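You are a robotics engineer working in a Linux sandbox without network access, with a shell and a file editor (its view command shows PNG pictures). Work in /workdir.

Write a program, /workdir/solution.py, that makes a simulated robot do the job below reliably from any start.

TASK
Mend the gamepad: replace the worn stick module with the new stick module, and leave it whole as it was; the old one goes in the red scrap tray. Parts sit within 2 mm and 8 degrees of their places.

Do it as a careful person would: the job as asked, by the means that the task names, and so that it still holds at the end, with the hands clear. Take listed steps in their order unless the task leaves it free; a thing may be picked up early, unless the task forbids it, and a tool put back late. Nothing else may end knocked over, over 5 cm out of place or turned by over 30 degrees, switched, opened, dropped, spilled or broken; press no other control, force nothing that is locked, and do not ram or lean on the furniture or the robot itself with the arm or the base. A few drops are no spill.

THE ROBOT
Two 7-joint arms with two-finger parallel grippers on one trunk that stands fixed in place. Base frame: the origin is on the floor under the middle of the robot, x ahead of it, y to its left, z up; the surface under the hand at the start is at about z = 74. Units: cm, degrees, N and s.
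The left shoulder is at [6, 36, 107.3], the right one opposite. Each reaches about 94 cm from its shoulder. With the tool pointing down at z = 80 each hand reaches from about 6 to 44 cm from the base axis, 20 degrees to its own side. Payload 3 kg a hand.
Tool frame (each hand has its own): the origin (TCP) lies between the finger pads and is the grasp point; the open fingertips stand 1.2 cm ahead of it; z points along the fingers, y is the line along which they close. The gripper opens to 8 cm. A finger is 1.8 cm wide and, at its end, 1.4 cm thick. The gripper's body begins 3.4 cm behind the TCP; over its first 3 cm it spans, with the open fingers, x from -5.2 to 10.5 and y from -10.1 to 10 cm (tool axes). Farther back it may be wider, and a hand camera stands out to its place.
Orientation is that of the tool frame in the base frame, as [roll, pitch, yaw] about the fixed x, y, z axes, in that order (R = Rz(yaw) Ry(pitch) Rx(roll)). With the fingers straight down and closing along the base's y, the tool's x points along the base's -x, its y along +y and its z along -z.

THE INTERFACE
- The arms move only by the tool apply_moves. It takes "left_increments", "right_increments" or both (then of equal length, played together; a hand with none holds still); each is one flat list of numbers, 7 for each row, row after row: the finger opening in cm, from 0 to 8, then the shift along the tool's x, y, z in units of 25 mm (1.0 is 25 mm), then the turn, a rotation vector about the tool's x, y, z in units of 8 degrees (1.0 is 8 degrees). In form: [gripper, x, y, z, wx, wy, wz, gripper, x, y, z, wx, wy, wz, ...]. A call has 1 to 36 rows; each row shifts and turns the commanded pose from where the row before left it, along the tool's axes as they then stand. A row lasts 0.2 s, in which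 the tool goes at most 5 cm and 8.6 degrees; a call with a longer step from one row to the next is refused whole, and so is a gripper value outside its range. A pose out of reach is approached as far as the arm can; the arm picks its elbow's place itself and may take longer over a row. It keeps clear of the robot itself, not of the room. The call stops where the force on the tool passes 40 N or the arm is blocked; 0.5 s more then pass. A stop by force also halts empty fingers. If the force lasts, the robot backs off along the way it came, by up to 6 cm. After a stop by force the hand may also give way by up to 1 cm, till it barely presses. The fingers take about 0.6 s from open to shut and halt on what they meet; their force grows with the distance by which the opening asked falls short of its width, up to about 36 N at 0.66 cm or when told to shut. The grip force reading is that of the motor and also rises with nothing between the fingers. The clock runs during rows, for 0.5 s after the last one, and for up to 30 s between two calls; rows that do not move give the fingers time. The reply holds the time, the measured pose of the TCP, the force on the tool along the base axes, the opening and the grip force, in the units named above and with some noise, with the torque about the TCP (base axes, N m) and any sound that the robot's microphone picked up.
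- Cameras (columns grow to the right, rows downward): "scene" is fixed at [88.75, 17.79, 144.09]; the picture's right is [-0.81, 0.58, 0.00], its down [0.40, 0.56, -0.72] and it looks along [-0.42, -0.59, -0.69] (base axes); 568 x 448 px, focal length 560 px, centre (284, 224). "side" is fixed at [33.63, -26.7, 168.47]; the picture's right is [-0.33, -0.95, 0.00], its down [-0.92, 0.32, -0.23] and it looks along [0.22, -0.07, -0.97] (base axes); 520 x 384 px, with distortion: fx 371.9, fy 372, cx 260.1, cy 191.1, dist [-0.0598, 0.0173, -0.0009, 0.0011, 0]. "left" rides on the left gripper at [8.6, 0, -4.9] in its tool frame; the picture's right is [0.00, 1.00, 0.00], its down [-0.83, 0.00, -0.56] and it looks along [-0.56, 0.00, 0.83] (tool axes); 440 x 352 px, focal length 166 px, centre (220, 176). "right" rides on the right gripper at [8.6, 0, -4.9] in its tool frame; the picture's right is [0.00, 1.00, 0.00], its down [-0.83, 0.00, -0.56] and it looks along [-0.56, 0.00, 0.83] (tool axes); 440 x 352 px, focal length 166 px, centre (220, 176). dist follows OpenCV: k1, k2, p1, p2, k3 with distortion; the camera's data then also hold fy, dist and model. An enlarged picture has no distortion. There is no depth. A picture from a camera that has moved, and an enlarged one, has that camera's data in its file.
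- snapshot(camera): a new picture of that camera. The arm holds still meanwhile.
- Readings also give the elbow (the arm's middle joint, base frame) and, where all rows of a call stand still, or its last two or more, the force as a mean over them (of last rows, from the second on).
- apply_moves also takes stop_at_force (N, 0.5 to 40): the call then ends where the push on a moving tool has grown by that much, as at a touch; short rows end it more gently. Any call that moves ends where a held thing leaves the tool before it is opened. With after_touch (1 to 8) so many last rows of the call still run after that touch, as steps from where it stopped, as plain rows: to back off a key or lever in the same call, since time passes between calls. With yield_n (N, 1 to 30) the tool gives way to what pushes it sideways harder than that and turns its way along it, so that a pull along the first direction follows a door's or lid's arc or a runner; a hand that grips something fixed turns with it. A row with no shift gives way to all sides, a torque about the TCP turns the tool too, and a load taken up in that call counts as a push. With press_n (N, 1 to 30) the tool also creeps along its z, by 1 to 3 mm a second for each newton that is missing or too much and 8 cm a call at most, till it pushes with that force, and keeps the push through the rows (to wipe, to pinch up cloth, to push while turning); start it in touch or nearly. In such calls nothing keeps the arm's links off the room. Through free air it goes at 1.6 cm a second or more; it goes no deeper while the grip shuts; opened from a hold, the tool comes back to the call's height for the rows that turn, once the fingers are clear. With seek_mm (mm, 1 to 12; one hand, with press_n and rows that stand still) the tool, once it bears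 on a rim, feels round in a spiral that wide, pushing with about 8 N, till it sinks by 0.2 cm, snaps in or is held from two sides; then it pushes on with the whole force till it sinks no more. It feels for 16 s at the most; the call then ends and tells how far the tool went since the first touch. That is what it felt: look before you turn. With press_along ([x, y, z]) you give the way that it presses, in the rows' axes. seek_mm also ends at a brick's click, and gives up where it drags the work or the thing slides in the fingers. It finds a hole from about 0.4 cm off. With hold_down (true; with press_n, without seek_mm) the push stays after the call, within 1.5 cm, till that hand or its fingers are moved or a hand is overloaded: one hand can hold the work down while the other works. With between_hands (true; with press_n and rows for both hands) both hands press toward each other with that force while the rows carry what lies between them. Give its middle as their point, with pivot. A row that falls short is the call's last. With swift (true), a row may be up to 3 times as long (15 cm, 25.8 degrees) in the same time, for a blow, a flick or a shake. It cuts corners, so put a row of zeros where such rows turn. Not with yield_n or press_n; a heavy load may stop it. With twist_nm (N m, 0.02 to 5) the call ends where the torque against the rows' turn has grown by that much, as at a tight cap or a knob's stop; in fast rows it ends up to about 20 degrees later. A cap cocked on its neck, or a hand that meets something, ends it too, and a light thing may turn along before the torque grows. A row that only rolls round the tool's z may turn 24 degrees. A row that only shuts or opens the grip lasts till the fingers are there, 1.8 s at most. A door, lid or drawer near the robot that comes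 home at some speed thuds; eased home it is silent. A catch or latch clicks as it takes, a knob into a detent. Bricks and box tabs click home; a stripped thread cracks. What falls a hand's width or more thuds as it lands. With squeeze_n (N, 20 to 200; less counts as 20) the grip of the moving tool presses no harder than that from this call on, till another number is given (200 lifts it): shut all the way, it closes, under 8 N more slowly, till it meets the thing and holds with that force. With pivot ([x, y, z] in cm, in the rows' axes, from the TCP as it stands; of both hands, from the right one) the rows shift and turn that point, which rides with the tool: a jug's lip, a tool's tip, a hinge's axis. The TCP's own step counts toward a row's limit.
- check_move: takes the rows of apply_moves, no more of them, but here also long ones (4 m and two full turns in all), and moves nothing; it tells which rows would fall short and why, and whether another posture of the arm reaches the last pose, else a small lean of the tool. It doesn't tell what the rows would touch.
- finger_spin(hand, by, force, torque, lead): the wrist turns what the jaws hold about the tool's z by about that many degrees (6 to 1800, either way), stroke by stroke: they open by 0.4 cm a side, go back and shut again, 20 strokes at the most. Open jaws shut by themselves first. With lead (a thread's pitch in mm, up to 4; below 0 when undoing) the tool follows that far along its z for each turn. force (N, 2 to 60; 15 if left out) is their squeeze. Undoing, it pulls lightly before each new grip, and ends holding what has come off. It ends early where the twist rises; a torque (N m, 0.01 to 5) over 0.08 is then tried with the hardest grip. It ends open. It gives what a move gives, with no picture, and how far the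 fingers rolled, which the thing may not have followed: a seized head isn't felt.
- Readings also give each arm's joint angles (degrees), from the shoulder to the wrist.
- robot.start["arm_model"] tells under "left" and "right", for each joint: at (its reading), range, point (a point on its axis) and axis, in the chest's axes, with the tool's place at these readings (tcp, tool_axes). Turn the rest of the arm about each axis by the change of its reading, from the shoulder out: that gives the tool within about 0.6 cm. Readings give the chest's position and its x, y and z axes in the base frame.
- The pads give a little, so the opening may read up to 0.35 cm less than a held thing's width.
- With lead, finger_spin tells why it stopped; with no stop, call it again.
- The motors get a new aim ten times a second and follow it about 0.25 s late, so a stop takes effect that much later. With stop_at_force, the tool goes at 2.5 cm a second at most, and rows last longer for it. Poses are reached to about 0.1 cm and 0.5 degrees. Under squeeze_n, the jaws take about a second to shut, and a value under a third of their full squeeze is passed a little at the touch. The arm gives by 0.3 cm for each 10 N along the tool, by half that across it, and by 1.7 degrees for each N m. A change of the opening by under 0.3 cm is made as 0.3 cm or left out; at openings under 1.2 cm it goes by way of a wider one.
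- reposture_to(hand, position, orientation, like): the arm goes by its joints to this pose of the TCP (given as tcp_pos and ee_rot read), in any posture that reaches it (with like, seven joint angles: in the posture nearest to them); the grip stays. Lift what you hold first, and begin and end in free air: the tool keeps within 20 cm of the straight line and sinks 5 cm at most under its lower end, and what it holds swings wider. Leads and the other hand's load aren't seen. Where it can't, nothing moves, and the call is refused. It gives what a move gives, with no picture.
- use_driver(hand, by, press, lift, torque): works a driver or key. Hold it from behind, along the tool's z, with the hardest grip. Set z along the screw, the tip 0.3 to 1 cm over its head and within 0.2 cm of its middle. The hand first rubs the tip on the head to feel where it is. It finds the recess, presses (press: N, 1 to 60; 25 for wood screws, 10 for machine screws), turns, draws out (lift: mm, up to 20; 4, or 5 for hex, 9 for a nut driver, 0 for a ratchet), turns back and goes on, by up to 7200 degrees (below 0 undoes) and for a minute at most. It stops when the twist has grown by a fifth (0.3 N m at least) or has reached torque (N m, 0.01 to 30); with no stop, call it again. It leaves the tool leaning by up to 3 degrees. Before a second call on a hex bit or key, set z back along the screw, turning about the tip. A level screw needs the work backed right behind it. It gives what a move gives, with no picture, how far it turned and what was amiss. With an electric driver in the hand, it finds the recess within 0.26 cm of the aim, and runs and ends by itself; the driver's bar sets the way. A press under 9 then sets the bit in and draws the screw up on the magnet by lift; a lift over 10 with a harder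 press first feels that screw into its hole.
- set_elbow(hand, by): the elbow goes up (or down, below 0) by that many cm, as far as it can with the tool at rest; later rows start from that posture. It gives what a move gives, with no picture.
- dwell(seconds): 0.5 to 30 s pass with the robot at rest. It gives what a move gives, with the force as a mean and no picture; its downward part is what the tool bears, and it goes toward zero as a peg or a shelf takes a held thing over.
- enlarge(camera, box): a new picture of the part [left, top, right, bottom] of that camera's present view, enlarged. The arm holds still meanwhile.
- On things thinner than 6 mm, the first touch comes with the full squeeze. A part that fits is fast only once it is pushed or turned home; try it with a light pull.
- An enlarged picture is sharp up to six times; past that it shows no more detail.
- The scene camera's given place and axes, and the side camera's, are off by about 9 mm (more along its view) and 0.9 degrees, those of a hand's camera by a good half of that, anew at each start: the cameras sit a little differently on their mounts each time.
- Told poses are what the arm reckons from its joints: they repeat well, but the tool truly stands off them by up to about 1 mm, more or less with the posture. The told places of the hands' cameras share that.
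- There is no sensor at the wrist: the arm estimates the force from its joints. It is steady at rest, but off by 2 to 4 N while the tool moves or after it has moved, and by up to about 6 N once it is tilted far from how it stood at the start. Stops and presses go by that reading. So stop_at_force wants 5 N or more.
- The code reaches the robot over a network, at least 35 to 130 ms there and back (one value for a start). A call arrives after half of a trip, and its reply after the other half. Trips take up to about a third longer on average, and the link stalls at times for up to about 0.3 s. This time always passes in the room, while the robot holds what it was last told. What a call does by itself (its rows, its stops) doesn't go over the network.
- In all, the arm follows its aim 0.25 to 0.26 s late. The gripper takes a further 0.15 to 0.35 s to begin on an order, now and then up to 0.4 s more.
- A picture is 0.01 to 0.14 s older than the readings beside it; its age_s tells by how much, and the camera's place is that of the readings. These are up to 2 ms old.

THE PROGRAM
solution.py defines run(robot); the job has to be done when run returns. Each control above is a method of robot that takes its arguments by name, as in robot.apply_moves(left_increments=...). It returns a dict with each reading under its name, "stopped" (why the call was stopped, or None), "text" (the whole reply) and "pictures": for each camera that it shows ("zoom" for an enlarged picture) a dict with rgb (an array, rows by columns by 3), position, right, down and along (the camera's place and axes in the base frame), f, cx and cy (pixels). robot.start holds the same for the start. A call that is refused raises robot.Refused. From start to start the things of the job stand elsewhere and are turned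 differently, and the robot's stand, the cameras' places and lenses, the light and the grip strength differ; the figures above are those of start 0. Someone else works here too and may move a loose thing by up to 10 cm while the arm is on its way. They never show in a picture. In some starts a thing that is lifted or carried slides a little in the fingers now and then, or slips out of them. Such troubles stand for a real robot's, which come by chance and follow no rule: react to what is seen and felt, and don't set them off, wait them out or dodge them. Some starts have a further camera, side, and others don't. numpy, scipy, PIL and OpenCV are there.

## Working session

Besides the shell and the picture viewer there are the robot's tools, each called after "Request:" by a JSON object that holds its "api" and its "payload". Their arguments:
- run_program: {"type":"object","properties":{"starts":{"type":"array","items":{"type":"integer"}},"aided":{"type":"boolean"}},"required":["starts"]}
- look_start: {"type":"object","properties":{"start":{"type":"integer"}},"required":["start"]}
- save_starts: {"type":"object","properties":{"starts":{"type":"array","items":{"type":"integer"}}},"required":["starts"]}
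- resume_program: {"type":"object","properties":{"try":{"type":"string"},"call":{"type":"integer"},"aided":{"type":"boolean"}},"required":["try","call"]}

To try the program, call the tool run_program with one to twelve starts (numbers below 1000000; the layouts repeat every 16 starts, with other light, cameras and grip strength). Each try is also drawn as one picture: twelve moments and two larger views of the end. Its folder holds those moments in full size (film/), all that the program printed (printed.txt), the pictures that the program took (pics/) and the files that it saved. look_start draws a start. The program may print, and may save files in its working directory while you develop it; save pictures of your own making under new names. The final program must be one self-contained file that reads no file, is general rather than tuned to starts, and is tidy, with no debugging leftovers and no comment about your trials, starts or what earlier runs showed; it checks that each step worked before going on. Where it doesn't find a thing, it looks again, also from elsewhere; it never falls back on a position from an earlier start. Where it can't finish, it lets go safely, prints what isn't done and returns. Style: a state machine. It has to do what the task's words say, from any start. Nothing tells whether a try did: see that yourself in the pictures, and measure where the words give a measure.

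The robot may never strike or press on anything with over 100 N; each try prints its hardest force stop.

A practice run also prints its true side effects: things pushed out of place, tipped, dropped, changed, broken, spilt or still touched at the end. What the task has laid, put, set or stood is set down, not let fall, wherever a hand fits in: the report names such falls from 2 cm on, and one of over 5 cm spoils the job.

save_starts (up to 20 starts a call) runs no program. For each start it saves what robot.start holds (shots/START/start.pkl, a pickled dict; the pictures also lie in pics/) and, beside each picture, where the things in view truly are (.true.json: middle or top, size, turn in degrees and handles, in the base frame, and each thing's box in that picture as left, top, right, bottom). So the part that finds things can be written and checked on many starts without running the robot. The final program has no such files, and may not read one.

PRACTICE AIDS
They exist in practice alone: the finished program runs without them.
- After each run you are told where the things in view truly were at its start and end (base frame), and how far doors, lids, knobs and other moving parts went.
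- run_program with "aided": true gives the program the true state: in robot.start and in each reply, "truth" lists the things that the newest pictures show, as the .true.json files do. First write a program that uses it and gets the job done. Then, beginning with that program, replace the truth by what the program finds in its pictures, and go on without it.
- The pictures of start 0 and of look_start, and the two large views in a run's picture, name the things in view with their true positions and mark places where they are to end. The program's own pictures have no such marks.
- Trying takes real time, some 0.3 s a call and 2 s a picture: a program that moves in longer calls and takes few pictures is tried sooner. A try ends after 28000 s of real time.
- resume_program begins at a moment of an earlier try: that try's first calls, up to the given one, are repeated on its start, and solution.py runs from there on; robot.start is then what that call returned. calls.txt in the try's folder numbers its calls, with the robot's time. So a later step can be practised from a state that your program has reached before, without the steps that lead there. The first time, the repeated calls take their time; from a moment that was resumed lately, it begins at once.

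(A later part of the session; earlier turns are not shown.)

```bash
cd /workdir; cat dev/src/2_vision.py; cat dev/src/4_hands.py
```

```text
# ----------------------------------------------------------------------------------------- vision

# The right hand's camera in that hand's frame; its columns are right, down and along.
CAMERA = np.array([[0.0, 0.827, 0.5622, -8.6],
                   [1.0, 0.0, 0.0, 0.0],
                   [0.0, 0.5622, -0.827, 4.76],
                   [0.0, 0.0, 0.0, 1.0]])

# Weights on log R, G, B whose sum falls at the outline of a solid of that colour.
CUES = {"teal": (-1, 1, 0), "light": (0, 0, 1), "dark": (0, -1, 0), "grey": (-1, 0, 0.5),
        "green": (-0.5, 1, -0.5), "brown": (1, -0.5, -0.5), "red": (1, -1, 0), "pink": (0, -1, 1),
        "button": (0, -1, 0), "in green": (0.5, -1, 0.5), "in brown": (-1, 0.5, 0.5)}

# Colours that a picture does not tell apart from the given one.
LOOKALIKES = {"grey": ("dark", "button", "stick"), "light": ("stick",), "brown": ("red",)}

# Prior spreads of a fit: shift along x, y, z and turn about them.
ON_TABLE = (2.0, 2.0, 0.0, 0.0, 0.0, 10.0)
ANYHOW = (1.0, 1.0, 1.0, 15.0, 15.0, 15.0)
MOUNT_SPREAD = (0.5, 0.5, 1.0, 0.6, 0.6, 0.6)
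EDGE_NOISE = 0.08


def log_colours(rgb):
    """Redness, blueness and brightness on a log scale."""
    red, green, blue = np.moveaxis(np.log(rgb + 6.0), -1, 0)
    return np.stack([red - green, blue - green, green], -1)


def colour_masks(relative):
    """How well each pixel fits each colour, from log colours relative to the table's wood."""
    red, blue, bright = np.moveaxis(relative, -1, 0)
    neutral = (ramp(blue - red, 0.17, 0.33) * ramp(blue - red, 1.0, 0.8)
               * ramp(red, -0.7, -0.5) * ramp(red, 0.1, -0.02))
    return {"wood": (ramp(blue - red, 0.32, 0.18) * ramp(np.abs(red), 0.26, 0.16)
                     * ramp(blue, 0.28, 0.18) * ramp(bright, -0.85, -0.6)),
            "dark": neutral * ramp(bright, -0.3, -0.55),
            "button": neutral * ramp(bright, -0.2, -0.45),
            "grey": neutral * ramp(bright, -0.05, -0.25),
            "light": neutral * ramp(bright, -0.5, -0.25),
            "teal": ramp(red, -0.4, -0.65) * ramp(blue, 0.0, 0.15),
            "green": ramp(red, -0.2, -0.45) * ramp(blue, 0.25, 0.1),
            "brown": ramp(red, 0.06, 0.16) * ramp(red, 0.7, 0.55) * ramp(blue, 0.12, 0.0),
            "red": ramp(red, 0.3, 0.45) * ramp(blue, -0.05, 0.1),
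            "pink": ramp(red, -0.08, 0.03) * ramp(red, 0.42, 0.3) * ramp(blue, 0.15, 0.28)}


def hull_of(pixels):
    return cv2.convexHull(pixels.astype(np.float32), returnPoints=False)[:, 0]


def outward(edges):
    return np.c_[edges[:, 1], -edges[:, 0]] / (np.linalg.norm(edges, axis=1)[:, None] + 1e-9)


def within(corners, pixels, margin):
    normals = outward(np.roll(corners, -1, 0) - corners)
    return (pixels @ normals.T - (corners * normals).sum(1) < margin).all(1)


class View:
    """A picture, the pose of the hand that took it and the solids that stood in its way."""

    def __init__(self, eye, picture, hand_pose, blockers):
        self.eye, self.hand_pose, self.blockers = eye, hand_pose, blockers
        self.rgb = cv2.GaussianBlur(picture["rgb"].astype(np.float32), (0, 0), 0.8)
        self.size = np.array(self.rgb.shape[1::-1])
        self.focal = picture["f"]
        self.centre = np.array([picture["cx"], picture["cy"]]) - 0.5

    def in_camera(self, points, mount=None):
        mount = self.eye.mount if mount is None else mount
        return apply(inverse(self.hand_pose @ CAMERA @ twist(mount)), points)

    def project(self, points, mount=None):
        local = self.in_camera(points, mount)
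        return self.centre + self.focal * local[..., :2] / np.maximum(local[..., 2:], 0.5)

    def silhouette(self, solids, margin, colours=None):
        """Where the solids show, or just those of them that have one of the colours."""
        mask = np.zeros(self.rgb.shape[:2], np.uint8)
        for solid in sorted(solids, key=lambda solid: solid.points[:, 2].max()):
            pixels = self.project(solid.points)
            cv2.fillConvexPoly(mask, np.round(pixels[hull_of(pixels)]).astype(np.int32),
                               int(colours is None or solid.colour in colours))
        return cv2.dilate(mask, np.ones((2 * margin + 1,) * 2, np.uint8)).astype(np.float32)

    def votes(self):
        """For each colour, 1 where the picture has it, -1 where not and 0 where it is blocked."""
        clear = 1.0 - self.silhouette(self.blockers, 4)
        masks = colour_masks(log_colours(self.rgb) - self.eye.wood)
        return {colour: (2.0 * mask - 1.0) * clear for colour, mask in masks.items()}

    def sample(self, image, points):
        return ndimage.map_coordinates(image, self.project(points).T[::-1], order=1)

    def from_above(self, image, xs, ys, z):
        """An image of this view, laid out on a level plane; rows follow x and columns y."""
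        points = np.stack([*np.meshgrid(xs, ys, indexing="ij"), np.full((len(xs), len(ys)), z)], -1)
        pixels = self.project(points).astype(np.float32)
        return cv2.remap(image.astype(np.float32), pixels[..., 0], pixels[..., 1], cv2.INTER_LINEAR)

    def outline(self, solids, others=()):
        """Points on the solids' visible outlines, with their normals, cues and owners."""
        everything = [*solids, *others, *self.blockers]
        pixels = [self.project(solid.points) for solid in everything]
        hulls = [hull_of(projected) for projected in pixels]
        eye, found = (self.hand_pose @ CAMERA)[:3, 3], []
        for solid, projected, hull in zip(solids, pixels, hulls):
            if not solid.sharp:
                continue
            following = np.roll(hull, -1)
            edges = projected[following] - projected[hull]
            lengths = np.linalg.norm(edges, axis=1)
            ends = np.cumsum(lengths)
            along = np.arange(0.0, ends[-1], max(4.0, ends[-1] / 150))
            side = np.searchsorted(ends, along, "right")
            rest = ((ends[side] - along) / lengths[side])[:, None]
            points = solid.points[hull[side]] * rest + solid.points[following[side]] * (1 - rest)
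            spots = self.project(points)
            keep = ((spots > 6) & (spots < self.size - 7)).all(1)
            for other, its_pixels, its_hull in zip(everything, pixels, hulls):
                alike = other.colour == solid.colour
                if other is not solid and (alike or other.hides(solid, eye)):
                    keep &= ~within(its_pixels[its_hull], spots, 0 if alike else 3)
            found.append((points[keep], outward(edges)[side][keep],
                          np.tile(CUES[solid.colour], (keep.sum(), 1)),
                          np.full(keep.sum(), solid.owner)))
        return [np.concatenate(column) for column in zip(*found)]

    def edges(self, spots, normals, cues, reach):
        """How far along each normal the matching edge lies, and how clearly it shows."""
        step = max(0.5, reach / 12)
        flank = int(np.ceil(2.5 / step))
        count = int(reach / step) + 1 + flank
        offsets = np.arange(-count, count + 1) * step
        probes = (spots[:, None] + normals[:, None] * offsets[:, None]).astype(np.float32)
        colours = cv2.remap(self.rgb, probes[..., 0], probes[..., 1], cv2.INTER_LINEAR,
                            borderMode=cv2.BORDER_REPLICATE)
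        level = (np.log(colours + 6.0) * cues[:, None]).sum(2)
        fall = ramp(level[:, :-2 * flank] - level[:, 2 * flank:], 0.0, 0.3)
        slope = np.linalg.norm(np.gradient(colours, axis=1), axis=2)[:, flank:-flank]
        offsets = offsets[flank:-flank]
        best = np.argmax(slope * fall * np.exp(-0.5 * (offsets / reach) ** 2), 1)
        rows, peak = np.arange(len(best)), np.clip(best, 1, len(offsets) - 2)
        before, at, after = (slope[rows, peak + k] for k in (-1, 0, 1))
        part = np.clip(0.5 * (before - after) / np.minimum(before - 2 * at + after, -1e-3), -1, 1)
        return offsets[peak] + part * step, fall[rows, best] * (best == peak)


class Eye:
    """Finds and measures things; learns the wood's colour and how the camera sits on its mount."""

    def __init__(self):
        self.mount = np.zeros(6)
        self.wood = None

    def learn_wood(self, views, table):
        xs, ys = np.arange(44.0, 66.0), np.arange(-50.0, -5.0)
        patches = [view.from_above(view.rgb, xs, ys, table) for view in views]
        self.wood = np.median(log_colours(np.array(patches)).reshape(-1, 3), 0)

    def search(self, thing, views, xs, ys, base, ground="wood"):
        """Matches the thing's colours, as seen from above, over a grid: scores and best yaws."""
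        cell = xs[1] - xs[0]
        solids = sorted(thing.solids(pose()), key=lambda solid: solid.points[:, 2].max())
        votes = [view.votes() for view in views]
        heights = {solid.colour: solid.points[:, 2].max() for solid in solids}
        colours = [colour for colour in heights if colour in votes[0]]
        maps = {}
        for colour in (*colours, ground):
            plans = [view.from_above(vote[colour], xs, ys, base + heights.get(colour, 0.0))
                     for view, vote in zip(views, votes)]
            maps[colour] = np.sum(plans, 0) / np.maximum(np.count_nonzero(plans, 0), 1)
        radius = int((thing.extent + 2.0) / cell)
        yaws = np.arange(0.0, max(thing.symmetry, 1), 6.0)
        scores = []
        for yaw in yaws:
            paint = np.zeros((2 * radius + 1,) * 2, np.uint8)
            for solid in solids:
                if solid.colour in colours:
                    top = apply(pose(yaw=yaw), solid.points[-32:])[:, 1::-1] / cell + radius
                    cv2.fillConvexPoly(paint, np.round(top * 8).astype(np.int32),
                                       colours.index(solid.colour) + 1, shift=3)
            gap = ndimage.distance_transform_edt(paint == 0) * cell
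            layers = {colour: paint == k + 1 for k, colour in enumerate(colours)}
            layers[ground] = (gap > 0.6) & (gap < 1.8)
            weights = {colour: np.sqrt(layer.sum()) for colour, layer in layers.items()}
            total = sum(cv2.filter2D(maps[colour], -1, layer / weights[colour],
                                     borderType=cv2.BORDER_CONSTANT)
                        for colour, layer in layers.items() if layer.any())
            scores.append(total / sum(weights.values()))
        return np.max(scores, 0), yaws[np.argmax(scores, 0)]

    def blobs(self, thing, views, centre, radius, known):
        """Points in space where all the views show the thing's colour, apart from known solids."""
        colour, cell = thing.shape[0].colour, max(0.2, radius / 70)
        span = np.arange(-radius, radius, cell)
        axes = centre[0] + span, centre[1] + span, centre[2] + np.arange(0.2, 5.5, cell)
        agreed = 0.0
        for view in views:
            explained = view.silhouette(known, 2, (colour, *LOOKALIKES.get(colour, ())))
            votes = view.votes()[colour] * (1.0 - explained)
            agreed += np.stack([view.from_above(votes, *axes[:2], z) for z in axes[2]], -1)
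        patches, _ = ndimage.label(agreed > max(len(views) - 1.6, 1.2))
        volumes = np.bincount(patches.ravel()) * cell ** 3
        labels = [label for label in np.argsort(-volumes)
                  if label and volumes[label] > 0.3 * thing.extent]
        corner = np.array([axis[0] for axis in axes])
        return [corner + cell * np.array(middle)
                for middle in ndimage.center_of_mass(patches > 0, patches, labels)]

    def locate(self, thing, views, points):
        """The best fit, in any attitude, with the thing's middle near one of the points."""
        middle = thing.middle

        def attempt(centre):
            with thing.supposed(centre @ inverse(middle)):
                found, support = self.fit(thing, views, ANYHOW, centre, 0.5 + 0.15 * thing.extent)
            return support["all"] * (apart(found @ middle, centre) < thing.extent), found @ middle

        turns = np.arange(0.0, max(thing.symmetry, 1), 30.0)
        attitudes = [pose(yaw=yaw_of(thing.pose) + turn) for turn in turns]
        if thing.extent < 3.0:
            attitudes += [pose(lean=180.0), *(pose(yaw=yaw, lean=lean) for lean in (40.0, 90.0)
                                              for yaw in range(0, 360, 45))]
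        tries = [attempt(pose(*point) @ attitude) for point in points for attitude in attitudes]
        for nudge in np.vstack([np.eye(3), -np.eye(3)] * 2):
            tries.sort(key=lambda tried: -tried[0])
            tries += [attempt(centre @ twist([0, 0, 0, *nudge * 25.0])) for _, centre in tries[:2]]
        share, centre = max(tries, key=lambda tried: tried[0])
        if thing.shape is DISC and self.is_reversed(centre, views):
            centre = centre @ pose(lean=180.0)
        return centre @ inverse(middle), share

    @staticmethod
    def is_reversed(centre, views):
        """The disc has the same outline either way up, but only its underside has a dark hole."""
        evidence = 0.0
        for view in views:
            sight = apply(inverse(centre) @ view.hand_pose @ CAMERA, np.zeros(3))
            facing = sight[2] / np.linalg.norm(sight)
            ring = cylinder("grey", 1.0, *[np.sign(facing) * DISC[0].high / 2] * 2).points[:32]
            rings = [apply(centre, ring * [radius, radius, 1.0]) for radius in (0.12, 0.7)]
            hole, face = (np.median(view.sample(view.rgb[..., 1], points)) for points in rings)
            evidence += facing ** 3 * (1.0 if hole < 0.55 * face else -1.0)
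        return evidence > 0.0

    def fit(self, thing, views, spread=ON_TABLE, axes=None, reach=0.7, others=(), calibrate=False):
        """The thing's pose that fits the edges best, and the share of each part's outline seen."""
        start = thing.pose
        axes = start if axes is None else axes
        spreads = np.r_[spread, np.array(MOUNT_SPREAD) * calibrate]
        spreads[5] *= thing.symmetry > 0
        free = np.flatnonzero(spreads)
        state = np.r_[np.zeros(6), self.mount]

        def placement(values):
            return axes @ twist(values[:6]) @ inverse(axes) @ start

        for reach in np.geomspace(reach, 0.09, 7):
            here = placement(state)
            sightings = []
            for view in views:
                points, normals, cues, owners = view.outline(thing.solids(here), others)
                if len(points):
                    scale = view.focal / view.in_camera(points)[:, 2]
                    spots = view.project(points)
                    shift, clear = view.edges(spots, normals, cues, max(2.5, reach * scale.mean()))
                    sightings.append((view, apply(inverse(here), points), normals / scale[:, None],
                                      spots + normals * shift[:, None], clear, owners))
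            if not sightings:
                return start, {"all": 0.0}

            def misses(values):
                there = placement(values)
                return np.concatenate([
                    ((view.project(apply(there, local), values[6:]) - aims) * ways).sum(1)
                    for view, local, ways, aims, _, _ in sightings])

            clear, owners = (np.concatenate([seen[k] for seen in sightings]) for k in (4, 5))
            miss = misses(state)
            slopes = np.array([(misses(state + 0.01 * np.eye(12)[k]) - miss) / 0.01 for k in free])
            prior, step = spreads[free] ** -2.0, np.zeros(len(free))
            for _ in range(8):
                outlying = (miss + step @ slopes) / max(0.02, reach / 4)
                weighted = slopes * clear ** 2 / (1 + outlying ** 2) / EDGE_NOISE ** 2
                step = -np.linalg.solve(weighted @ slopes.T + np.diag(prior),
                                        weighted @ miss + prior * state[free])
            state[free] += step
            self.mount = state[6:].copy()
        agrees = (clear > 0.4) & (np.abs(misses(state)) < 0.07)
        support = {owner: agrees[owners == owner].mean() for owner in set(owners)
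                   if (owners == owner).sum() > 12}
        return placement(state), {**support, "all": agrees.sum() / max(len(agrees), 40)}


# ------------------------------------------------------------------------------------------ hands

TO_TOOL = np.array([-1.0, 1.0, -1.0])
FINGERTIP = 1.2
GUARD = 7.0
SQUEEZE = 36.0
SWIVEL = {"left": 0.0, "right": -8.0}


class Link:
    """Calls the robot, and keeps its newest readings and the last pop or snap that it heard."""

    def __init__(self, robot):
        self.robot, self.readings, self.sound = robot, dict(robot.start), None
        self.still = False

    def call(self, control, **arguments):
        try:
            reply = getattr(self.robot, control)(**arguments)
        except self.robot.Refused as refusal:
            raise Trouble(f"{control} was refused: {refusal}") from None
        self.readings.update(reply)
        self.still = False
        for line in reply["text"].split("\n"):
            if line.startswith("heard"):
                self.sound = [self.sound, *re.findall("pop|snap", line)][-1]
        return reply

    def picture(self, control, **arguments):
        """A picture of the right hand's camera, taken once the arm has come to rest."""
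        if not self.still:
            self.call("dwell", seconds=0.5)
        pictures = self.call(control, camera="right", **arguments)["pictures"]
        self.still = True
        return pictures["zoom" if control == "enlarge" else "right"]


class Hand:
    def __init__(self, link, side, middle_yaw):
        self.link, self.side, self.middle_yaw = link, side, middle_yaw
        self.shoulder = np.array([6.0, 36.0 if side == "left" else -36.0, 107.3])
        self.opening = min(self.width, 8.0)
        self.riders, self.grasp = [], None

    def reading(self, name):
        return self.link.readings[f"{self.side}_{name}"]

    @property
    def pose(self):
        matrix = pose(*self.reading("tcp_pos"))
        turn = Rotation.from_euler("xyz", self.reading("ee_rot"), degrees=True)
        matrix[:3, :3] = turn.as_matrix() * TO_TOOL
        return matrix

    @property
    def width(self):
        return self.reading("width")

    @property
    def load(self):
        return self.riders[0] if self.riders else None

    def holds(self):
        return abs(self.width - self.grasp.width) < 0.35

    def solids(self):
        return [solid.placed(self.pose) for solid in hand_solids(self.width)]

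    def cloud(self):
        """Points of the hand and of its load, in the hand's frame."""
        load = self.load.solids(self.load.seat) if self.load else []
        return underside(hand_solids(self.width) + load)

    def yaw(self, matrix):
        """A pose's yaw within the one full turn that this hand keeps to."""
        return wrapped(yaw_of(matrix), self.middle_yaw)

    def reaches(self, matrix, spare=0.0):
        """Whether the arm gets there with its joints in range and clear of the wall.

        A sideways lean turns the forearm, the more so the straighter the wrist is. If the wrist is
        bent backward, a slight one swings the elbow out instead.
        """
        ahead, aside, up = apply(matrix, [0.0, 0.0, 20.7]) - self.shoulder
        out, heading = np.hypot(ahead, aside) - 8.8, np.degrees(np.arctan2(aside, ahead))
        stretch = np.hypot(out, up)
        if not 24.0 + spare < stretch < 69.5 - spare or max(matrix[0, 2], -matrix[1, 2]) > 0.45:
            return False
        forearm = 78.0 + np.degrees(np.arctan2(up, out) - np.arccos(6.0 / stretch + stretch / 78.6))
        outward, sideways = np.degrees(np.arcsin(apply(pose(yaw=-heading), matrix[:3, 2])[:2]))
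        bend = forearm + outward
        roll = self.yaw(matrix) - heading - np.degrees(np.arctan2(sideways, max(bend, 10.0)))
        return -100.0 < roll < 185.0 and bend > (-10.0 if -16.0 < sideways < -3.0 else -20.0)

    def path(self, start, end, step, turn=7.5):
        """Evenly spaced poses from start to end."""
        ends = np.array([[*at[:3, 3], self.yaw(at), *turn_between(pose(yaw=yaw_of(at)), at)]
                         for at in (start, end)])
        change = ends[1] - ends[0]
        turning = abs(change[3]) + np.linalg.norm(change[4:])
        count = int(max(apart(start, end) / step, turning / turn)) + 1
        return [pose(*at[:4]) @ twist([0, 0, 0, *at[4:]]) for at in np.linspace(*ends, count + 1)]

    def rows(self, poses):
        return [[self.opening, *(apply(inverse(start), end[:3, 3]) * TO_TOOL / 2.5),
                 *(turn_between(start, end) * TO_TOOL / 8.0)]
                for start, end in zip(poses, poses[1:])]

    def play(self, rows, **options):
        """Runs the rows; returns why they were stopped, if they were."""
        for first in range(0, len(rows), 36):
            numbers = [float(number) for row in rows[first:first + 36] for number in row]
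            reply = self.link.call("apply_moves", **{f"{self.side}_increments": numbers}, **options)
            if self.load and not self.holds():
                raise Trouble(f"the {self.load.name} has slipped")
            if reply["stopped"]:
                return reply["stopped"]
        return None

    def stay(self, count, **options):
        return self.play([[self.opening, 0, 0, 0, 0, 0, 0]] * count, **options)

    def slide(self, goal, step, **options):
        return self.play(self.rows(self.path(self.pose, goal, step)), **options)

    def move(self, goal, step=3.5, **options):
        """A straight move that has to arrive."""
        for _ in range(3):
            stopped = self.slide(goal, step, **options)
            if stopped:
                raise Trouble(f"the {self.side} hand was {stopped}")
            if apart(self.pose, goal) < 0.3 and askew(self.pose, goal) < 1.5:
                return
        raise Trouble(f"the {self.side} hand fell short")

    def swing(self, goal, step=3.5, **options):
        """A move that may turn far: it goes in stages, and the elbow is brought back after each."""
        poses = self.path(self.pose, goal, step, 4.0)
        turned = sum(np.abs(turn_between(*pair)) for pair in zip(poses, poses[1:]))
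        for index in np.linspace(0, len(poses) - 1, int(turned @ [1 / 16, 1 / 16, 1 / 60]) + 2)[1:]:
            self.move(poses[round(index)], step, **options)
            self.straighten()

    def straighten(self):
        """Swings the elbow back to its place; as the hand turns, it drifts toward the wall."""
        joints = np.array(self.reading("joint angles"))
        drift = joints[2] - SWIVEL[self.side] * np.clip(joints[1] / 10.0, -2.0, 1.0)
        if abs(drift) > 7.0:
            joints[[0, 2]] += 1.3 * drift * np.array([np.cos(np.radians(joints[1])), -1.0])
            self.link.call("reposture_to", hand=self.side, position=self.reading("tcp_pos"),
                           orientation=self.reading("ee_rot"), like=joints.tolist())

    def settle(self, goal):
        """Corrects the pose until the readings agree closely with the goal."""
        for _ in range(5):
            miss = np.linalg.norm((self.pose - goal)[:2, 3])
            if miss < 0.025 and askew(self.pose, goal) < 0.25:
                return
            self.play(self.rows([self.pose, raised(goal, 0.35), goal]))

    def touch(self, goal, step=0.12):
        """Creeps toward the goal; tells whether something stopped it."""
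        return bool(self.slide(goal, step, stop_at_force=GUARD))

    def down(self):
        """The way straight down, in the tool's axes."""
        return (-self.pose[2, :3] * TO_TOOL).tolist()

    def press(self, force, count, **options):
        return self.stay(count, press_n=force, press_along=self.down(), **options)

    def set_opening(self, opening):
        if abs(opening - self.opening) > 0.05:
            self.opening = opening
            self.stay(7, squeeze_n=SQUEEZE)
```

```bash
cd /workdir; cat dev/src/1_models.py; cat dev/debug.py; cat dev/ck.py
```

```text
"""Mend the gamepad: swap its worn stick module for the new one.

The right hand does the work and looks through its own camera; the left hand holds the pad down
while a part is pulled. Every thing is a set of rounded prisms that is first found by its colours
and then fitted to the edges in a close picture. A state machine (class Job) takes the caps, the
disc, the faceplate and the worn module off, fits the new module and puts the rest back on.

Units are cm, degrees and N. Poses are 4 x 4 matrices with z up. A hand's pose has its origin at
the TCP, its y along the line on which the fingers close and its camera on the -x side.
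"""
import contextlib
import copy
import itertools
import re

import cv2
import numpy as np
from scipy import ndimage
from scipy.spatial.transform import Rotation
from scipy.stats import theilslopes


class Trouble(Exception):
    """A step did not turn out as it should."""


# ------------------------------------------------------------------------------------------ poses

def pose(x=0.0, y=0.0, z=0.0, yaw=0.0, lean=0.0):
    """The pose at a point, turned by yaw; a lean above 0 tips its underside toward its x."""
    matrix = np.eye(4)
    matrix[:3, :3] = Rotation.from_euler("ZY", [yaw, -lean], degrees=True).as_matrix()
    matrix[:3, 3] = x, y, z
    return matrix


def twist(step):
    """The pose made of a shift and a rotation vector."""
    matrix = pose(*step[:3])
    matrix[:3, :3] = Rotation.from_rotvec(step[3:], degrees=True).as_matrix()
    return matrix


def turn_between(start, end):
    """The rotation vector from one pose to another, in the first one's axes."""
    return Rotation.from_matrix(start[:3, :3].T @ end[:3, :3]).as_rotvec(degrees=True)


def apart(first, second):
    return float(np.linalg.norm(first[:3, 3] - second[:3, 3]))


def askew(first, second):
    return float(np.linalg.norm(turn_between(first, second)))


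def raised(matrix, by):
    return pose(z=by) @ matrix


def apply(matrix, points):
    return np.asarray(points) @ matrix[:3, :3].T + matrix[:3, 3]


def yaw_of(matrix):
    return float(np.degrees(np.arctan2(-matrix[0, 1], matrix[1, 1])))


def tilt_of(matrix):
    return float(np.degrees(np.arccos(np.clip(matrix[2, 2], -1.0, 1.0))))


def wrapped(angle, middle=0.0):
    return (angle - middle + 180.0) % 360.0 - 180.0 + middle


def ramp(value, low, high):
    return np.clip((value - low) / (high - low), 0.0, 1.0)


inverse = np.linalg.inv


# ----------------------------------------------------------------------------------------- shapes

class Solid:
    """An upright prism with rounded corners. Only a sharp one is exact enough to be fitted."""

    def __init__(self, colour, half, radius, low, high, at=(0, 0, 0), bevel=0.0, sharp=True):
        self.colour, self.half, self.radius = colour, np.array(half, float), radius
        self.low, self.high, self.sharp = low, high, sharp
        self.frame = pose(at[0], at[1], 0.0, at[2])
        self.owner = None
        angles = (np.arange(32) + 0.5) * np.pi / 16
        spokes = np.c_[np.cos(angles), np.sin(angles)]
        rings = [np.c_[np.sign(spokes) * (self.half - radius) + spokes * max(radius - inset, 0.0),
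                       np.full(32, z)]
                 for z, inset in ((low, 0.0), (high - bevel, 0.0), (high, bevel))]
        self.points = apply(self.frame, np.vstack(rings))

    def placed(self, matrix, owner=None, sunk=-np.inf):
        """A copy at a pose, less what is hidden in a socket of that depth."""
        other = copy.copy(self)
        other.points = apply(matrix, np.maximum(self.points, [-np.inf, -np.inf, sunk]))
        other.frame, other.owner = matrix @ self.frame, owner
        return other

    def hides(self, other, eye):
        """Whether it stands out above the other's foot, as seen from the eye."""
        up = np.array([0.0, 0.0, 1.0])
        if self.owner is other.owner:
            up = other.frame[:3, 2] * np.sign(apply(inverse(other.frame), eye)[2] - other.low)
        return (self.points @ up).max() > (other.points @ up).min() + 0.1

    def distance(self, points):
        local = apply(inverse(self.frame), points)
        beyond = np.maximum(np.abs(local[:, :2]) - self.half + self.radius, 0.0)
        sideways = np.hypot(*beyond.T) - self.radius
        upward = np.maximum(local[:, 2] - self.high, self.low - local[:, 2])
        outside = np.hypot(np.maximum(sideways, 0.0), np.maximum(upward, 0.0))
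        return outside + np.minimum(np.maximum(sideways, upward), 0.0)


def cylinder(colour, radius, low, high, at=(0, 0), **options):
    return Solid(colour, (radius, radius), radius, low, high, (*at, 0), **options)


def block(xs, ys, zs):
    """A piece of a hand, given by its extent along each axis."""
    half = np.ptp(xs) / 2, np.ptp(ys) / 2
    return Solid("hand", half, 0.0, *zs, (np.mean(xs), np.mean(ys), 0), sharp=False)


STICKS = ((1.9, -0.9), (-1.9, -0.9))
POST = (-4.8, 0.6)
BUTTONS = ((5.75, 0.6), (4.8, 1.55), (3.85, 0.6), (4.8, -0.35))

SHELL = [Solid("dark", (7.45, 3.26), 1.29, 0.1, 2.2, bevel=0.18),
         Solid("green", (3.41, 0.71), 0.01, 2.2, 2.21, (0, 1.5, 0)),
         cylinder("grey", 0.3, 2.2, 3.8, POST, sharp=False),
         *[Solid("dark", (1.75, 3.0), 1.3, 0.0, 2.3, (5.75 * side, -5.2, 14 * side), sharp=False)
           for side in (1, -1)],
         *[Solid("grey", (1.7, 0.45), 0.1, 0.8, 2.0, (4.55 * side, 3.6, 0), sharp=False)
           for side in (1, -1)]]
PLATE = [Solid("light", (6.8, 2.7), 1.0, 0.0, 1.0, bevel=0.07),
         *[cylinder("button", 0.43, 1.0, 1.245, at, bevel=0.05) for at in BUTTONS]]
DISC = [cylinder("grey", 1.2, 0.0, 0.88, bevel=0.05)]
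CAP = [cylinder("teal", 1.04, 0.0, 0.08), cylinder("teal", 0.5, 0.0, 1.0),
       cylinder("teal", 0.94, 0.9, 1.7, bevel=0.1)]
HOLDER = [Solid("pink", (2.5, 2.5), 0.31, 0.0, 1.0, bevel=0.05)]
TRAY = [Solid("red", (4.15, 3.65), 0.85, 0.0, 2.0, bevel=0.05)]
TRAY_MOUTH = Solid("red", (3.6, 3.1), 0.4, 2.0, 2.0)


def module(colour):
    return [Solid(colour, (1.01, 1.01), 0.08, 0.0, 1.4, bevel=0.06),
            Solid("in " + colour, (0.75, 0.75), 0.01, 1.4, 1.41),
            cylinder("stick", 0.55, 1.4, 1.8, bevel=0.2, sharp=False),
            cylinder("stick", 0.3, 1.4, 2.8, sharp=False)]


def hand_solids(width):
    solids = [block((-2.3, 2.3), (-10.2, 10.2), (3.45, 11.0)),
              block((2.3, 5.2), (-1.7, 1.7), (4.5, 8.4)),
              block((-11.2, -2.3), (-1.5, 1.5), (4.5, 8.2)),
              block((-4.5, 4.5), (-4.5, 4.5), (11.0, 28.0)),
              block((-3.0, 3.0), (-9.3, 9.3), (12.0, 16.0))]
    return solids + finger_solids(width)


def finger_solids(width):
    return [block((-depth, depth), (side * width / 2, side * (width / 2 + thickness)), zs)
            for side in (1, -1)
            for depth, thickness, zs in ((0.95, 1.45, (-1.2, 1.0)), (1.1, 2.7, (1.0, 3.45)))]


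def underside(solids):
    """Points on the solids' lower faces and upper corners, for checks of clearance."""
    clouds = []
    for solid in solids:
        xs, ys = (np.linspace(-half, half, int(half * 1.6) + 2) for half in solid.half)
        face = np.array(list(itertools.product(xs, ys, [solid.low])))
        corners = np.array(list(itertools.product(xs[[0, -1]], ys[[0, -1]], [solid.high])))
        clouds.append(apply(solid.frame, np.vstack([face, corners])))
    return np.vstack(clouds)


class Grasp:
    """A hand's pose on a thing, and the width that the fingers close on."""

    def __init__(self, at, width, play=1.7):
        self.at, self.width = at, width
        self.opening = min(width + play, 8.0)

    def tipped(self, lean):
        """The same grasp, swung about the place where the fingers touch."""
        return Grasp(self.at @ pose(z=-0.8, lean=lean) @ pose(z=0.8), self.width, 0.9)


class Thing:
    """A loose thing. It lies by itself, or sits at a seat of its host, or is held by a hand.

    Its symmetry is the least turn after which it looks the same, or 0 if it is round.
    """

    def __init__(self, name, shape, symmetry, grasps=()):
        self.name, self.shape, self.symmetry, self.grasps = name, shape, symmetry, grasps
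        self.host, self.seat, self.sunk = None, None, 0.0
        self.riders = []

    @property
    def pose(self):
        return self.seat if self.host is None else self.host.pose @ self.seat

    @property
    def extent(self):
        return max(np.hypot(*solid.points[:, :2].T).max() for solid in self.shape)

    @property
    def middle(self):
        """The middle of its body, in its own frame."""
        return pose(z=self.shape[-1 if self.shape is CAP else 0].high / 2)

    @property
    def carrier(self):
        """The thing that it sits on, or else itself."""
        return self.host if isinstance(self.host, Thing) else self

    def put(self, seat, host=None, sunk=0.0):
        if self.host is not None:
            self.host.riders.remove(self)
        self.host, self.seat, self.sunk = host, seat, sunk
        if host is not None:
            host.riders.append(self)

    @contextlib.contextmanager
    def supposed(self, place):
        """Lets it lie at the place, if one is given, for as long as a plan is tried out."""
        before = self.seat, self.host, self.sunk
        if place is not None:
            self.put(place)
        try:
            yield
        finally:
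            self.put(*before)

    def solids(self, matrix=None):
        """Its solids and those of its riders, where it is or at the given pose."""
        matrix = self.pose if matrix is None else matrix
        solids = [solid.placed(matrix, self, self.sunk) for solid in self.shape]
        for rider in self.riders:
            solids += rider.solids(matrix @ rider.seat)
        return solids


class Part(Thing):
    """A thing that snaps onto the pad. Its first grasp is the one that it is fitted with.

    It sits at `home` on the pad and begins to engage `entry` above that. A tight part is pulled
    while the left hand holds the pad. The hands then only have room for each other with the grasp
    `pull` and with the left finger at `hold` on the pad's handle.
    """

    def __init__(self, name, shape, symmetry, grasps, home, entry, pull, hold, tight=True):
        super().__init__(name, shape, symmetry, grasps)
        self.home, self.entry = home, entry
        self.pull, self.hold, self.tight = pull, pose(*hold[:2], 3.6, hold[2]), tight
        self.fast = False

    @property
    def off_grasp(self):
        return self.pull if self.tight else self.grasps[0]

    def snap_onto(self, pad):
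        self.put(self.home, pad, pad.shape[0].high - self.home[2, 3])
        self.fast = True


def make_grasp(height, width, turn=0, lean=0, along=0.0):
    return Grasp(pose(along, 0, height + 0.012 * lean, 180 + turn, lean), width)


def grasps_around(height, width, turns, leans=(0, 20), along=0.0):
    return [make_grasp(height, width, turn, lean, along) for lean in leans for turn in turns]


ANY_TURN = (0, 30, -30, 60, -60, 90, -90, 120, -120, 150, -150, 180)


def make_pad():
    handles = [Grasp(pose(6.05 * side, -5.6, 1.8, turn + 14 * side), 3.4)
               for turn in (90, -90) for side in (-1, 1)]
    return Thing("gamepad", SHELL, 360, grasps_around(2.2, 6.45, (0, 180), (0,)) + handles)


def make_cap(name, stick):
    return Part(name, CAP, 0, grasps_around(1.8, 1.78, ANY_TURN), pose(*stick, 3.2), 1.0,
                make_grasp(1.8, 1.78, 12, 20), (-6.1, -6.1, 3.0), tight=False)


def make_disc():
    return Part("direction disc", DISC, 0, grasps_around(1.38, 2.3, ANY_TURN), pose(*POST, 3.2),
                0.6, make_grasp(1.33, 2.3, 42, 21), (-6.1, -6.1, 33.0))


def make_plate():
    grasps = [grasp for along in (0.5, -3.0, 3.0, -5.0, 5.0)
              for grasp in grasps_around(1.4, 5.35, (0, 180), along=along)]
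    return Part("faceplate", PLATE, 360, grasps, pose(z=2.2), 2.0,
                make_grasp(1.35, 5.35, 0, 20, 0.8), (-5.1, -5.1, 0.0))


def make_module(name, stick):
    grasps = grasps_around(2.15, 1.9, (0, 90, -90, 180)) + grasps_around(3.2, 0.55, ANY_TURN, (0,))
    return Part(name, module("green"), 90, grasps, pose(*stick, 1.4), 0.8,
                make_grasp(3.1, 0.55, 40, 20), (-5.5, -5.5, 29.0))


# ---- debug tail
import time as _t
np.set_printoptions(precision=2,suppress=True,linewidth=220)
_S=dict(n=0,job=None,elbow=99,truth=None,calls=0)
def _p(T): return '(%.2f %.2f %.2f y%.1f t%.1f)'%(*T[:3,3],yaw_of(T),np.degrees(np.arccos(np.clip(T[2,2],-1,1))))
_F=open('log.txt','w',buffering=1); _print=print
def _log(*a): _print('  ',*a,file=_F)
def print(*a):
    _print(*a,file=_F)
    if not str(a[0]).startswith('>'): _print('#%d'%_S['calls'],' '.join(map(str,a))[:160])
_TN={'gamepad':('gamepad shell',(0,-2.0)),'faceplate':('faceplate',(0,0)),'holder':('pink parts',(0,0)),'scrap tray':('red scrap',(0,0)),'right cap':('thumb cap',(0,0)),'left cap':('thumb cap',(0,0)),'direction disc':('direction',(0,0)),'new module':('stick module',(0,0)),'worn module':('worn stick',(0,0))}
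def _true(thing,T):
    if not _S['truth']: return ''
    n,o=_TN[thing.name]; mid={'faceplate':.62,'direction disc':.44}.get(thing.name,1.4 if 'module' in thing.name else .85)
    p=apply(T,[*o,mid]); c=[t for t in _S['truth'] if t['name'].startswith(n) and t.get('centre')]
    if not c: return 'T-'
    t=min(c,key=lambda t:np.linalg.norm(np.array(t['centre'])-p)); e=np.array(t['centre'])-p
    return 'T%s y%s t%s'%(e.round(1),t.get('yaw'),t.get('tilt'))
_call=Link.call
def _call2(self,control,**k):
    j=_S['job']
    if FAULT and j and control=='apply_moves' and 'right_increments' in k and j.right.load and j.right.load is not j.pad and j.right.opening==0 and 'press_n' not in k and 'stop_at_force' not in k and _S.get('faults',0)<2 and j.lost is None:
        rng=_S.setdefault('rng',np.random.default_rng(int(abs(j.pad_origin[0,3])*1000)%9973+int(FAULT*1000)))
        rows=np.array(k['right_increments']).reshape(-1,7)
        if np.abs(rows[:,1:]).sum()>0.3 and rng.random()<FAULT:
            i=rng.integers(0,len(rows)); rows=np.vstack([rows,np.zeros((4,7))])[:i+4][:36]; i=min(i,32); rows[i:,0]=min(8,j.right.width+1.2)
            _S['faults']=_S.get('faults',0)+1; print('FAULT',j.right.load.name,_p(j.right.load.pose),'pad',_p(j.pad.pose))
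            self.robot.apply_moves(right_increments=rows.ravel().tolist()); _S['calls']+=1
            k['right_increments']=[0.0]*7*6
    r=_call(self,control,**k); _S['calls']+=1
    if r.get('truth'): _S['truth']=r['truth']
    if j and j.room is not None: _S['elbow']=min(_S['elbow'],self.readings['right_elbow'][1]-j.room.wall)
    if control=="reposture_to" and VERBOSE>1: _log("REPOST",np.round(r["right_elbow"]).astype(int),np.round(r["right_joint angles"]).astype(int))
    if control=='apply_moves':
        side='left' if 'left_increments' in k else 'right'
        h=[l for l in r['text'].split('\n') if not l.startswith(('left_','right_','chest','clock','left j','right j','stops so'))]
        hard=[l for l in h if l.startswith('hardest')]; h=[l for l in h if not l.startswith('hardest')]
        if hard and hard!=_S.get('hard'): _S['hard']=hard; print('HARD',hard[0])
        if VERBOSE>1 or ((h or 'press_n' in k) and VERBOSE):
            _log('#%d'%_S['calls'],side[0],r[side+'_tcp_pos'],r[side+'_ee_rot'],'F',r[side+'_force'],'w',r[side+'_width'],'E',np.round(r[side+'_elbow']).astype(int),np.round(r[side+'_joint angles']).astype(int) if VERBOSE>1 else '',{a:b for a,b in k.items() if a in('press_n','seek_mm')},' | '.join(h).replace('the force on the tool changed by as much as was asked','TOUCH').split('; the commanded')[0][:230])
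    return r
Link.call=_call2
_fit=Eye.fit
def _fit2(self,thing,views,*a,**k):
    T0=thing.pose; T,sup=_fit(self,thing,views,*a,**k)
    if k.get('reach')==0.2 or (a and a[0] is ANYHOW): return T,sup
    _S['n']+=1; v=views[-1]; im=cv2.resize(np.clip(v.rgb*1.25,0,255).astype('u1'),None,fx=2,fy=2,interpolation=cv2.INTER_CUBIC)
    try:
        P,N,C,O=v.outline(thing.solids(T),k.get('others',())); P[0]; sp=v.project(P); sc=v.focal/v.in_camera(P)[:,2]
        sh,cl=v.edges(sp,N,C,max(2.5,0.09*sc.mean()))
        for p,a,b in zip(sp,np.abs(sh/sc),cl): cv2.circle(im,(int(round(2*p[0]+.5)),int(round(2*p[1]+.5))),1,(255,0,0) if b<=0.4 else (255,255,0) if a>0.07 else (0,255,0),-1)
    except Exception as e: pass
    cv2.imwrite('f%03d_%s.jpg'%(_S['n'],thing.name.replace(' ','_')),im[...,::-1])
    d=inverse(T0)@T
    if VERBOSE: _log('f%d'%_S['n'],'HAND' if isinstance(thing.host,Hand) else 'fit',thing.name,_p(T),'d',d[:3,3],turn_between(T0,T).round(1),' '.join('%s %.2f'%(getattr(o,'name',o)[:5],s) for o,s in sup.items()),_true(thing,T),self.mount if k.get('calibrate') else '')
    return T,sup
Eye.fit=_fit2
_loc=Eye.locate
def _loc2(self,thing,views,points):
    t0=_t.process_time(); T,s=_loc(self,thing,views,points); ims=[]
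    for v in views:
        im=np.clip(v.rgb*1.25,0,255).astype('u1')
        for p in v.project(v.outline(thing.solids(T))[0]): cv2.circle(im,(int(round(p[0])),int(round(p[1]))),1,(0,255,0),-1)
        ims.append(im)
    _S['n']+=1; cv2.imwrite('f%03d_locate.jpg'%_S['n'],np.hstack(ims)[...,::-1])
    _log('f%d'%_S['n'],'LOCATE',thing.name,np.array(points),_p(T),'%.2f'%s,_true(thing,T),'cpu %.0f'%(_t.process_time()-t0))
    return T,s
Eye.locate=_loc2
_gr=Bench.grip
def _gr2(self,thing,grasp):
    if self.lost: _log('GRIP',np.round(self.right.reading('joint angles')).astype(int),thing.name,'hand',_p(thing.pose@grasp.at),'rel',_p(grasp.at),'w',grasp.width,'spare %.2f'%self.spare_room(thing,grasp,thing.pose))
    return _gr(self,thing,grasp)
Bench.grip=_gr2
_bl=Eye.blobs
def _bl2(self,*a):
    r=_bl(self,*a); _log('blobs',*r); return r
Eye.blobs=_bl2
def _wrap(name):
    f=getattr(Job,name)
    def g(self):
        _S['job']=self
        if name not in('survey','feel_table'): _save(self,name)
        if name=='recover' and self.right.load and not self.right.holds() and _S['truth']: print('LOST',self.right.load.name,_p(self.right.load.pose),'pad',_p(self.pad.pose))
        if name!='choose' or VERBOSE: print('>',name,self.part.name if self.part else '','#%d'%_S['calls'],'t%.0f'%self.link.readings['clock'],'elb %.0f'%_S['elbow'])
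        return f(self)
    g.__name__=name; setattr(Job,name,g)
for _n in 'survey feel_table calibrate choose move_pad return_pad tell_worn take_off park scrap take_up fit inspect recover seek rescue make_room drag withdraw'.split(): _wrap(_n)

import pickle as _pk, sys as _sys, types as _ty, os as _os
_CONST=dict(SHELL=SHELL,PLATE=PLATE,DISC=DISC,CAP=CAP,HOLDER=HOLDER,TRAY=TRAY)
_G=globals()
def _reg():
    m=_ty.ModuleType(Job.__module__); m.__dict__.update(_G); _sys.modules[Job.__module__]=m
def _save(job,name):
    if not CKPT: return
    class P(_pk.Pickler):
        def persistent_id(s,o):
            if o is job.link.robot: return 'robot'
            if o is job.survey_views and name!='calibrate': return 'empty'
            if o is job.link.readings: return 'readings'
            for k,v in _CONST.items():
                if o is v: return k
    _reg()
    import gzip
    with gzip.open('ck_%03d.pkl'%_S['calls'],'wb',compresslevel=1) as f: P(f).dump((job,name,_S['n']))
def _old(job):
    job.link.still=False; job.__dict__.setdefault('moved_away',[]); job.plate=job.covers[-1]
    if hasattr(job,'grasp'): job.right.grasp=job.grasp; job.left.grasp=None; job.lost=None; del job.grasp; job.covers[-1].grasps=make_plate().grasps
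def _load(robot,path):
    class U(_pk.Unpickler):
        def persistent_load(s,k): return robot if k=='robot' else [] if k=='empty' else dict(robot.start) if k=='readings' else _CONST[k]
    _reg(); import gzip
    job,name,_S['n']=U(gzip.open(path,'rb')).load(); _old(job); _S['calls']=int(path[-7:-4]); _S['job']=job
    return job,name
def truth(job,*names):
    r=job.link.call('snapshot',camera='scene')
    for t in r.get('truth',[]):
        if any(n in t['name'] for n in names): print('     T',t['name'],t.get('centre'),t.get('yaw'),t.get('tilt'),t.get('foot_top_z'))
def run(robot):
    if RESUME:
        job,name=_load(robot,RESUME)
        if 'experiment' in _G: return experiment(job)
        job.clear_hands=getattr(job,name); job.run()
    else: Job(robot).run()
    _print('end; elbow gap %.0f; cpu %.0f'%(_S['elbow'],_t.process_time()))
import glob,os,sys
os.chdir('/workdir')
src=''.join(open(f).read() for f in sorted(glob.glob('dev/src/[0-9]*.py')))
os.makedirs('/tmp/ckw',exist_ok=True); os.chdir('/tmp/ckw')
exec(src+"VERBOSE=0; RESUME=''; CKPT=0; FAULT=0\n"+open('/workdir/dev/debug.py').read().replace("_sys.modules[Job.__module__]=m","_sys.modules[Job.__module__]=m; _sys.modules['solution']=m"))
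os.chdir('/workdir'); print=_print
import pickle as pk,gzip
class FakeRobot:
    start=pk.load(open('shots/0/start.pkl','rb'))
def load(path):
    class U(pk.Unpickler):
        def persistent_load(s,k): return FakeRobot if k=='robot' else [] if k=='empty' else dict(FakeRobot.start) if k=='readings' else _CONST[k]
        def find_class(s,m,n): return globals()[n] if n in ('Job','Link','Hand','Eye','Room','Thing','Part','Solid','Grasp','View') else super().find_class(m,n)
    return U(gzip.open(path,'rb')).load()[0]
def draw(job,marks=(),k=8):
    h=np.minimum(job.room.height,28); im=np.zeros((*h.shape,3),'u1'); im[:]=(255-h*7)[...,None]; im[job.room.bare>0]=(200,235,255)
    im=cv2.resize(im,None,fx=k*CELL,fy=k*CELL,interpolation=cv2.INTER_NEAREST)
    def px(p): p=np.atleast_2d(p); return np.c_[(p[:,1]-GRID_Y[0])*k,(p[:,0]-GRID_X[0])*k].astype(np.int32)
    for t in job.lying():
        for s in t.solids(): cv2.polylines(im,[px(s.points[:32])],True,(0,0,0),1)
    for p,c in marks: cv2.circle(im,tuple(int(v) for v in px(p)[0]),2,c,-1)
    for x in range(20,100,10): cv2.line(im,(0,int((x-GRID_X[0])*k)),(12,int((x-GRID_X[0])*k)),(0,0,255))
    im=im[::-1,::-1][int(10*k):int(83*k),int(20*k):int(100*k)].copy()
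    return im
```

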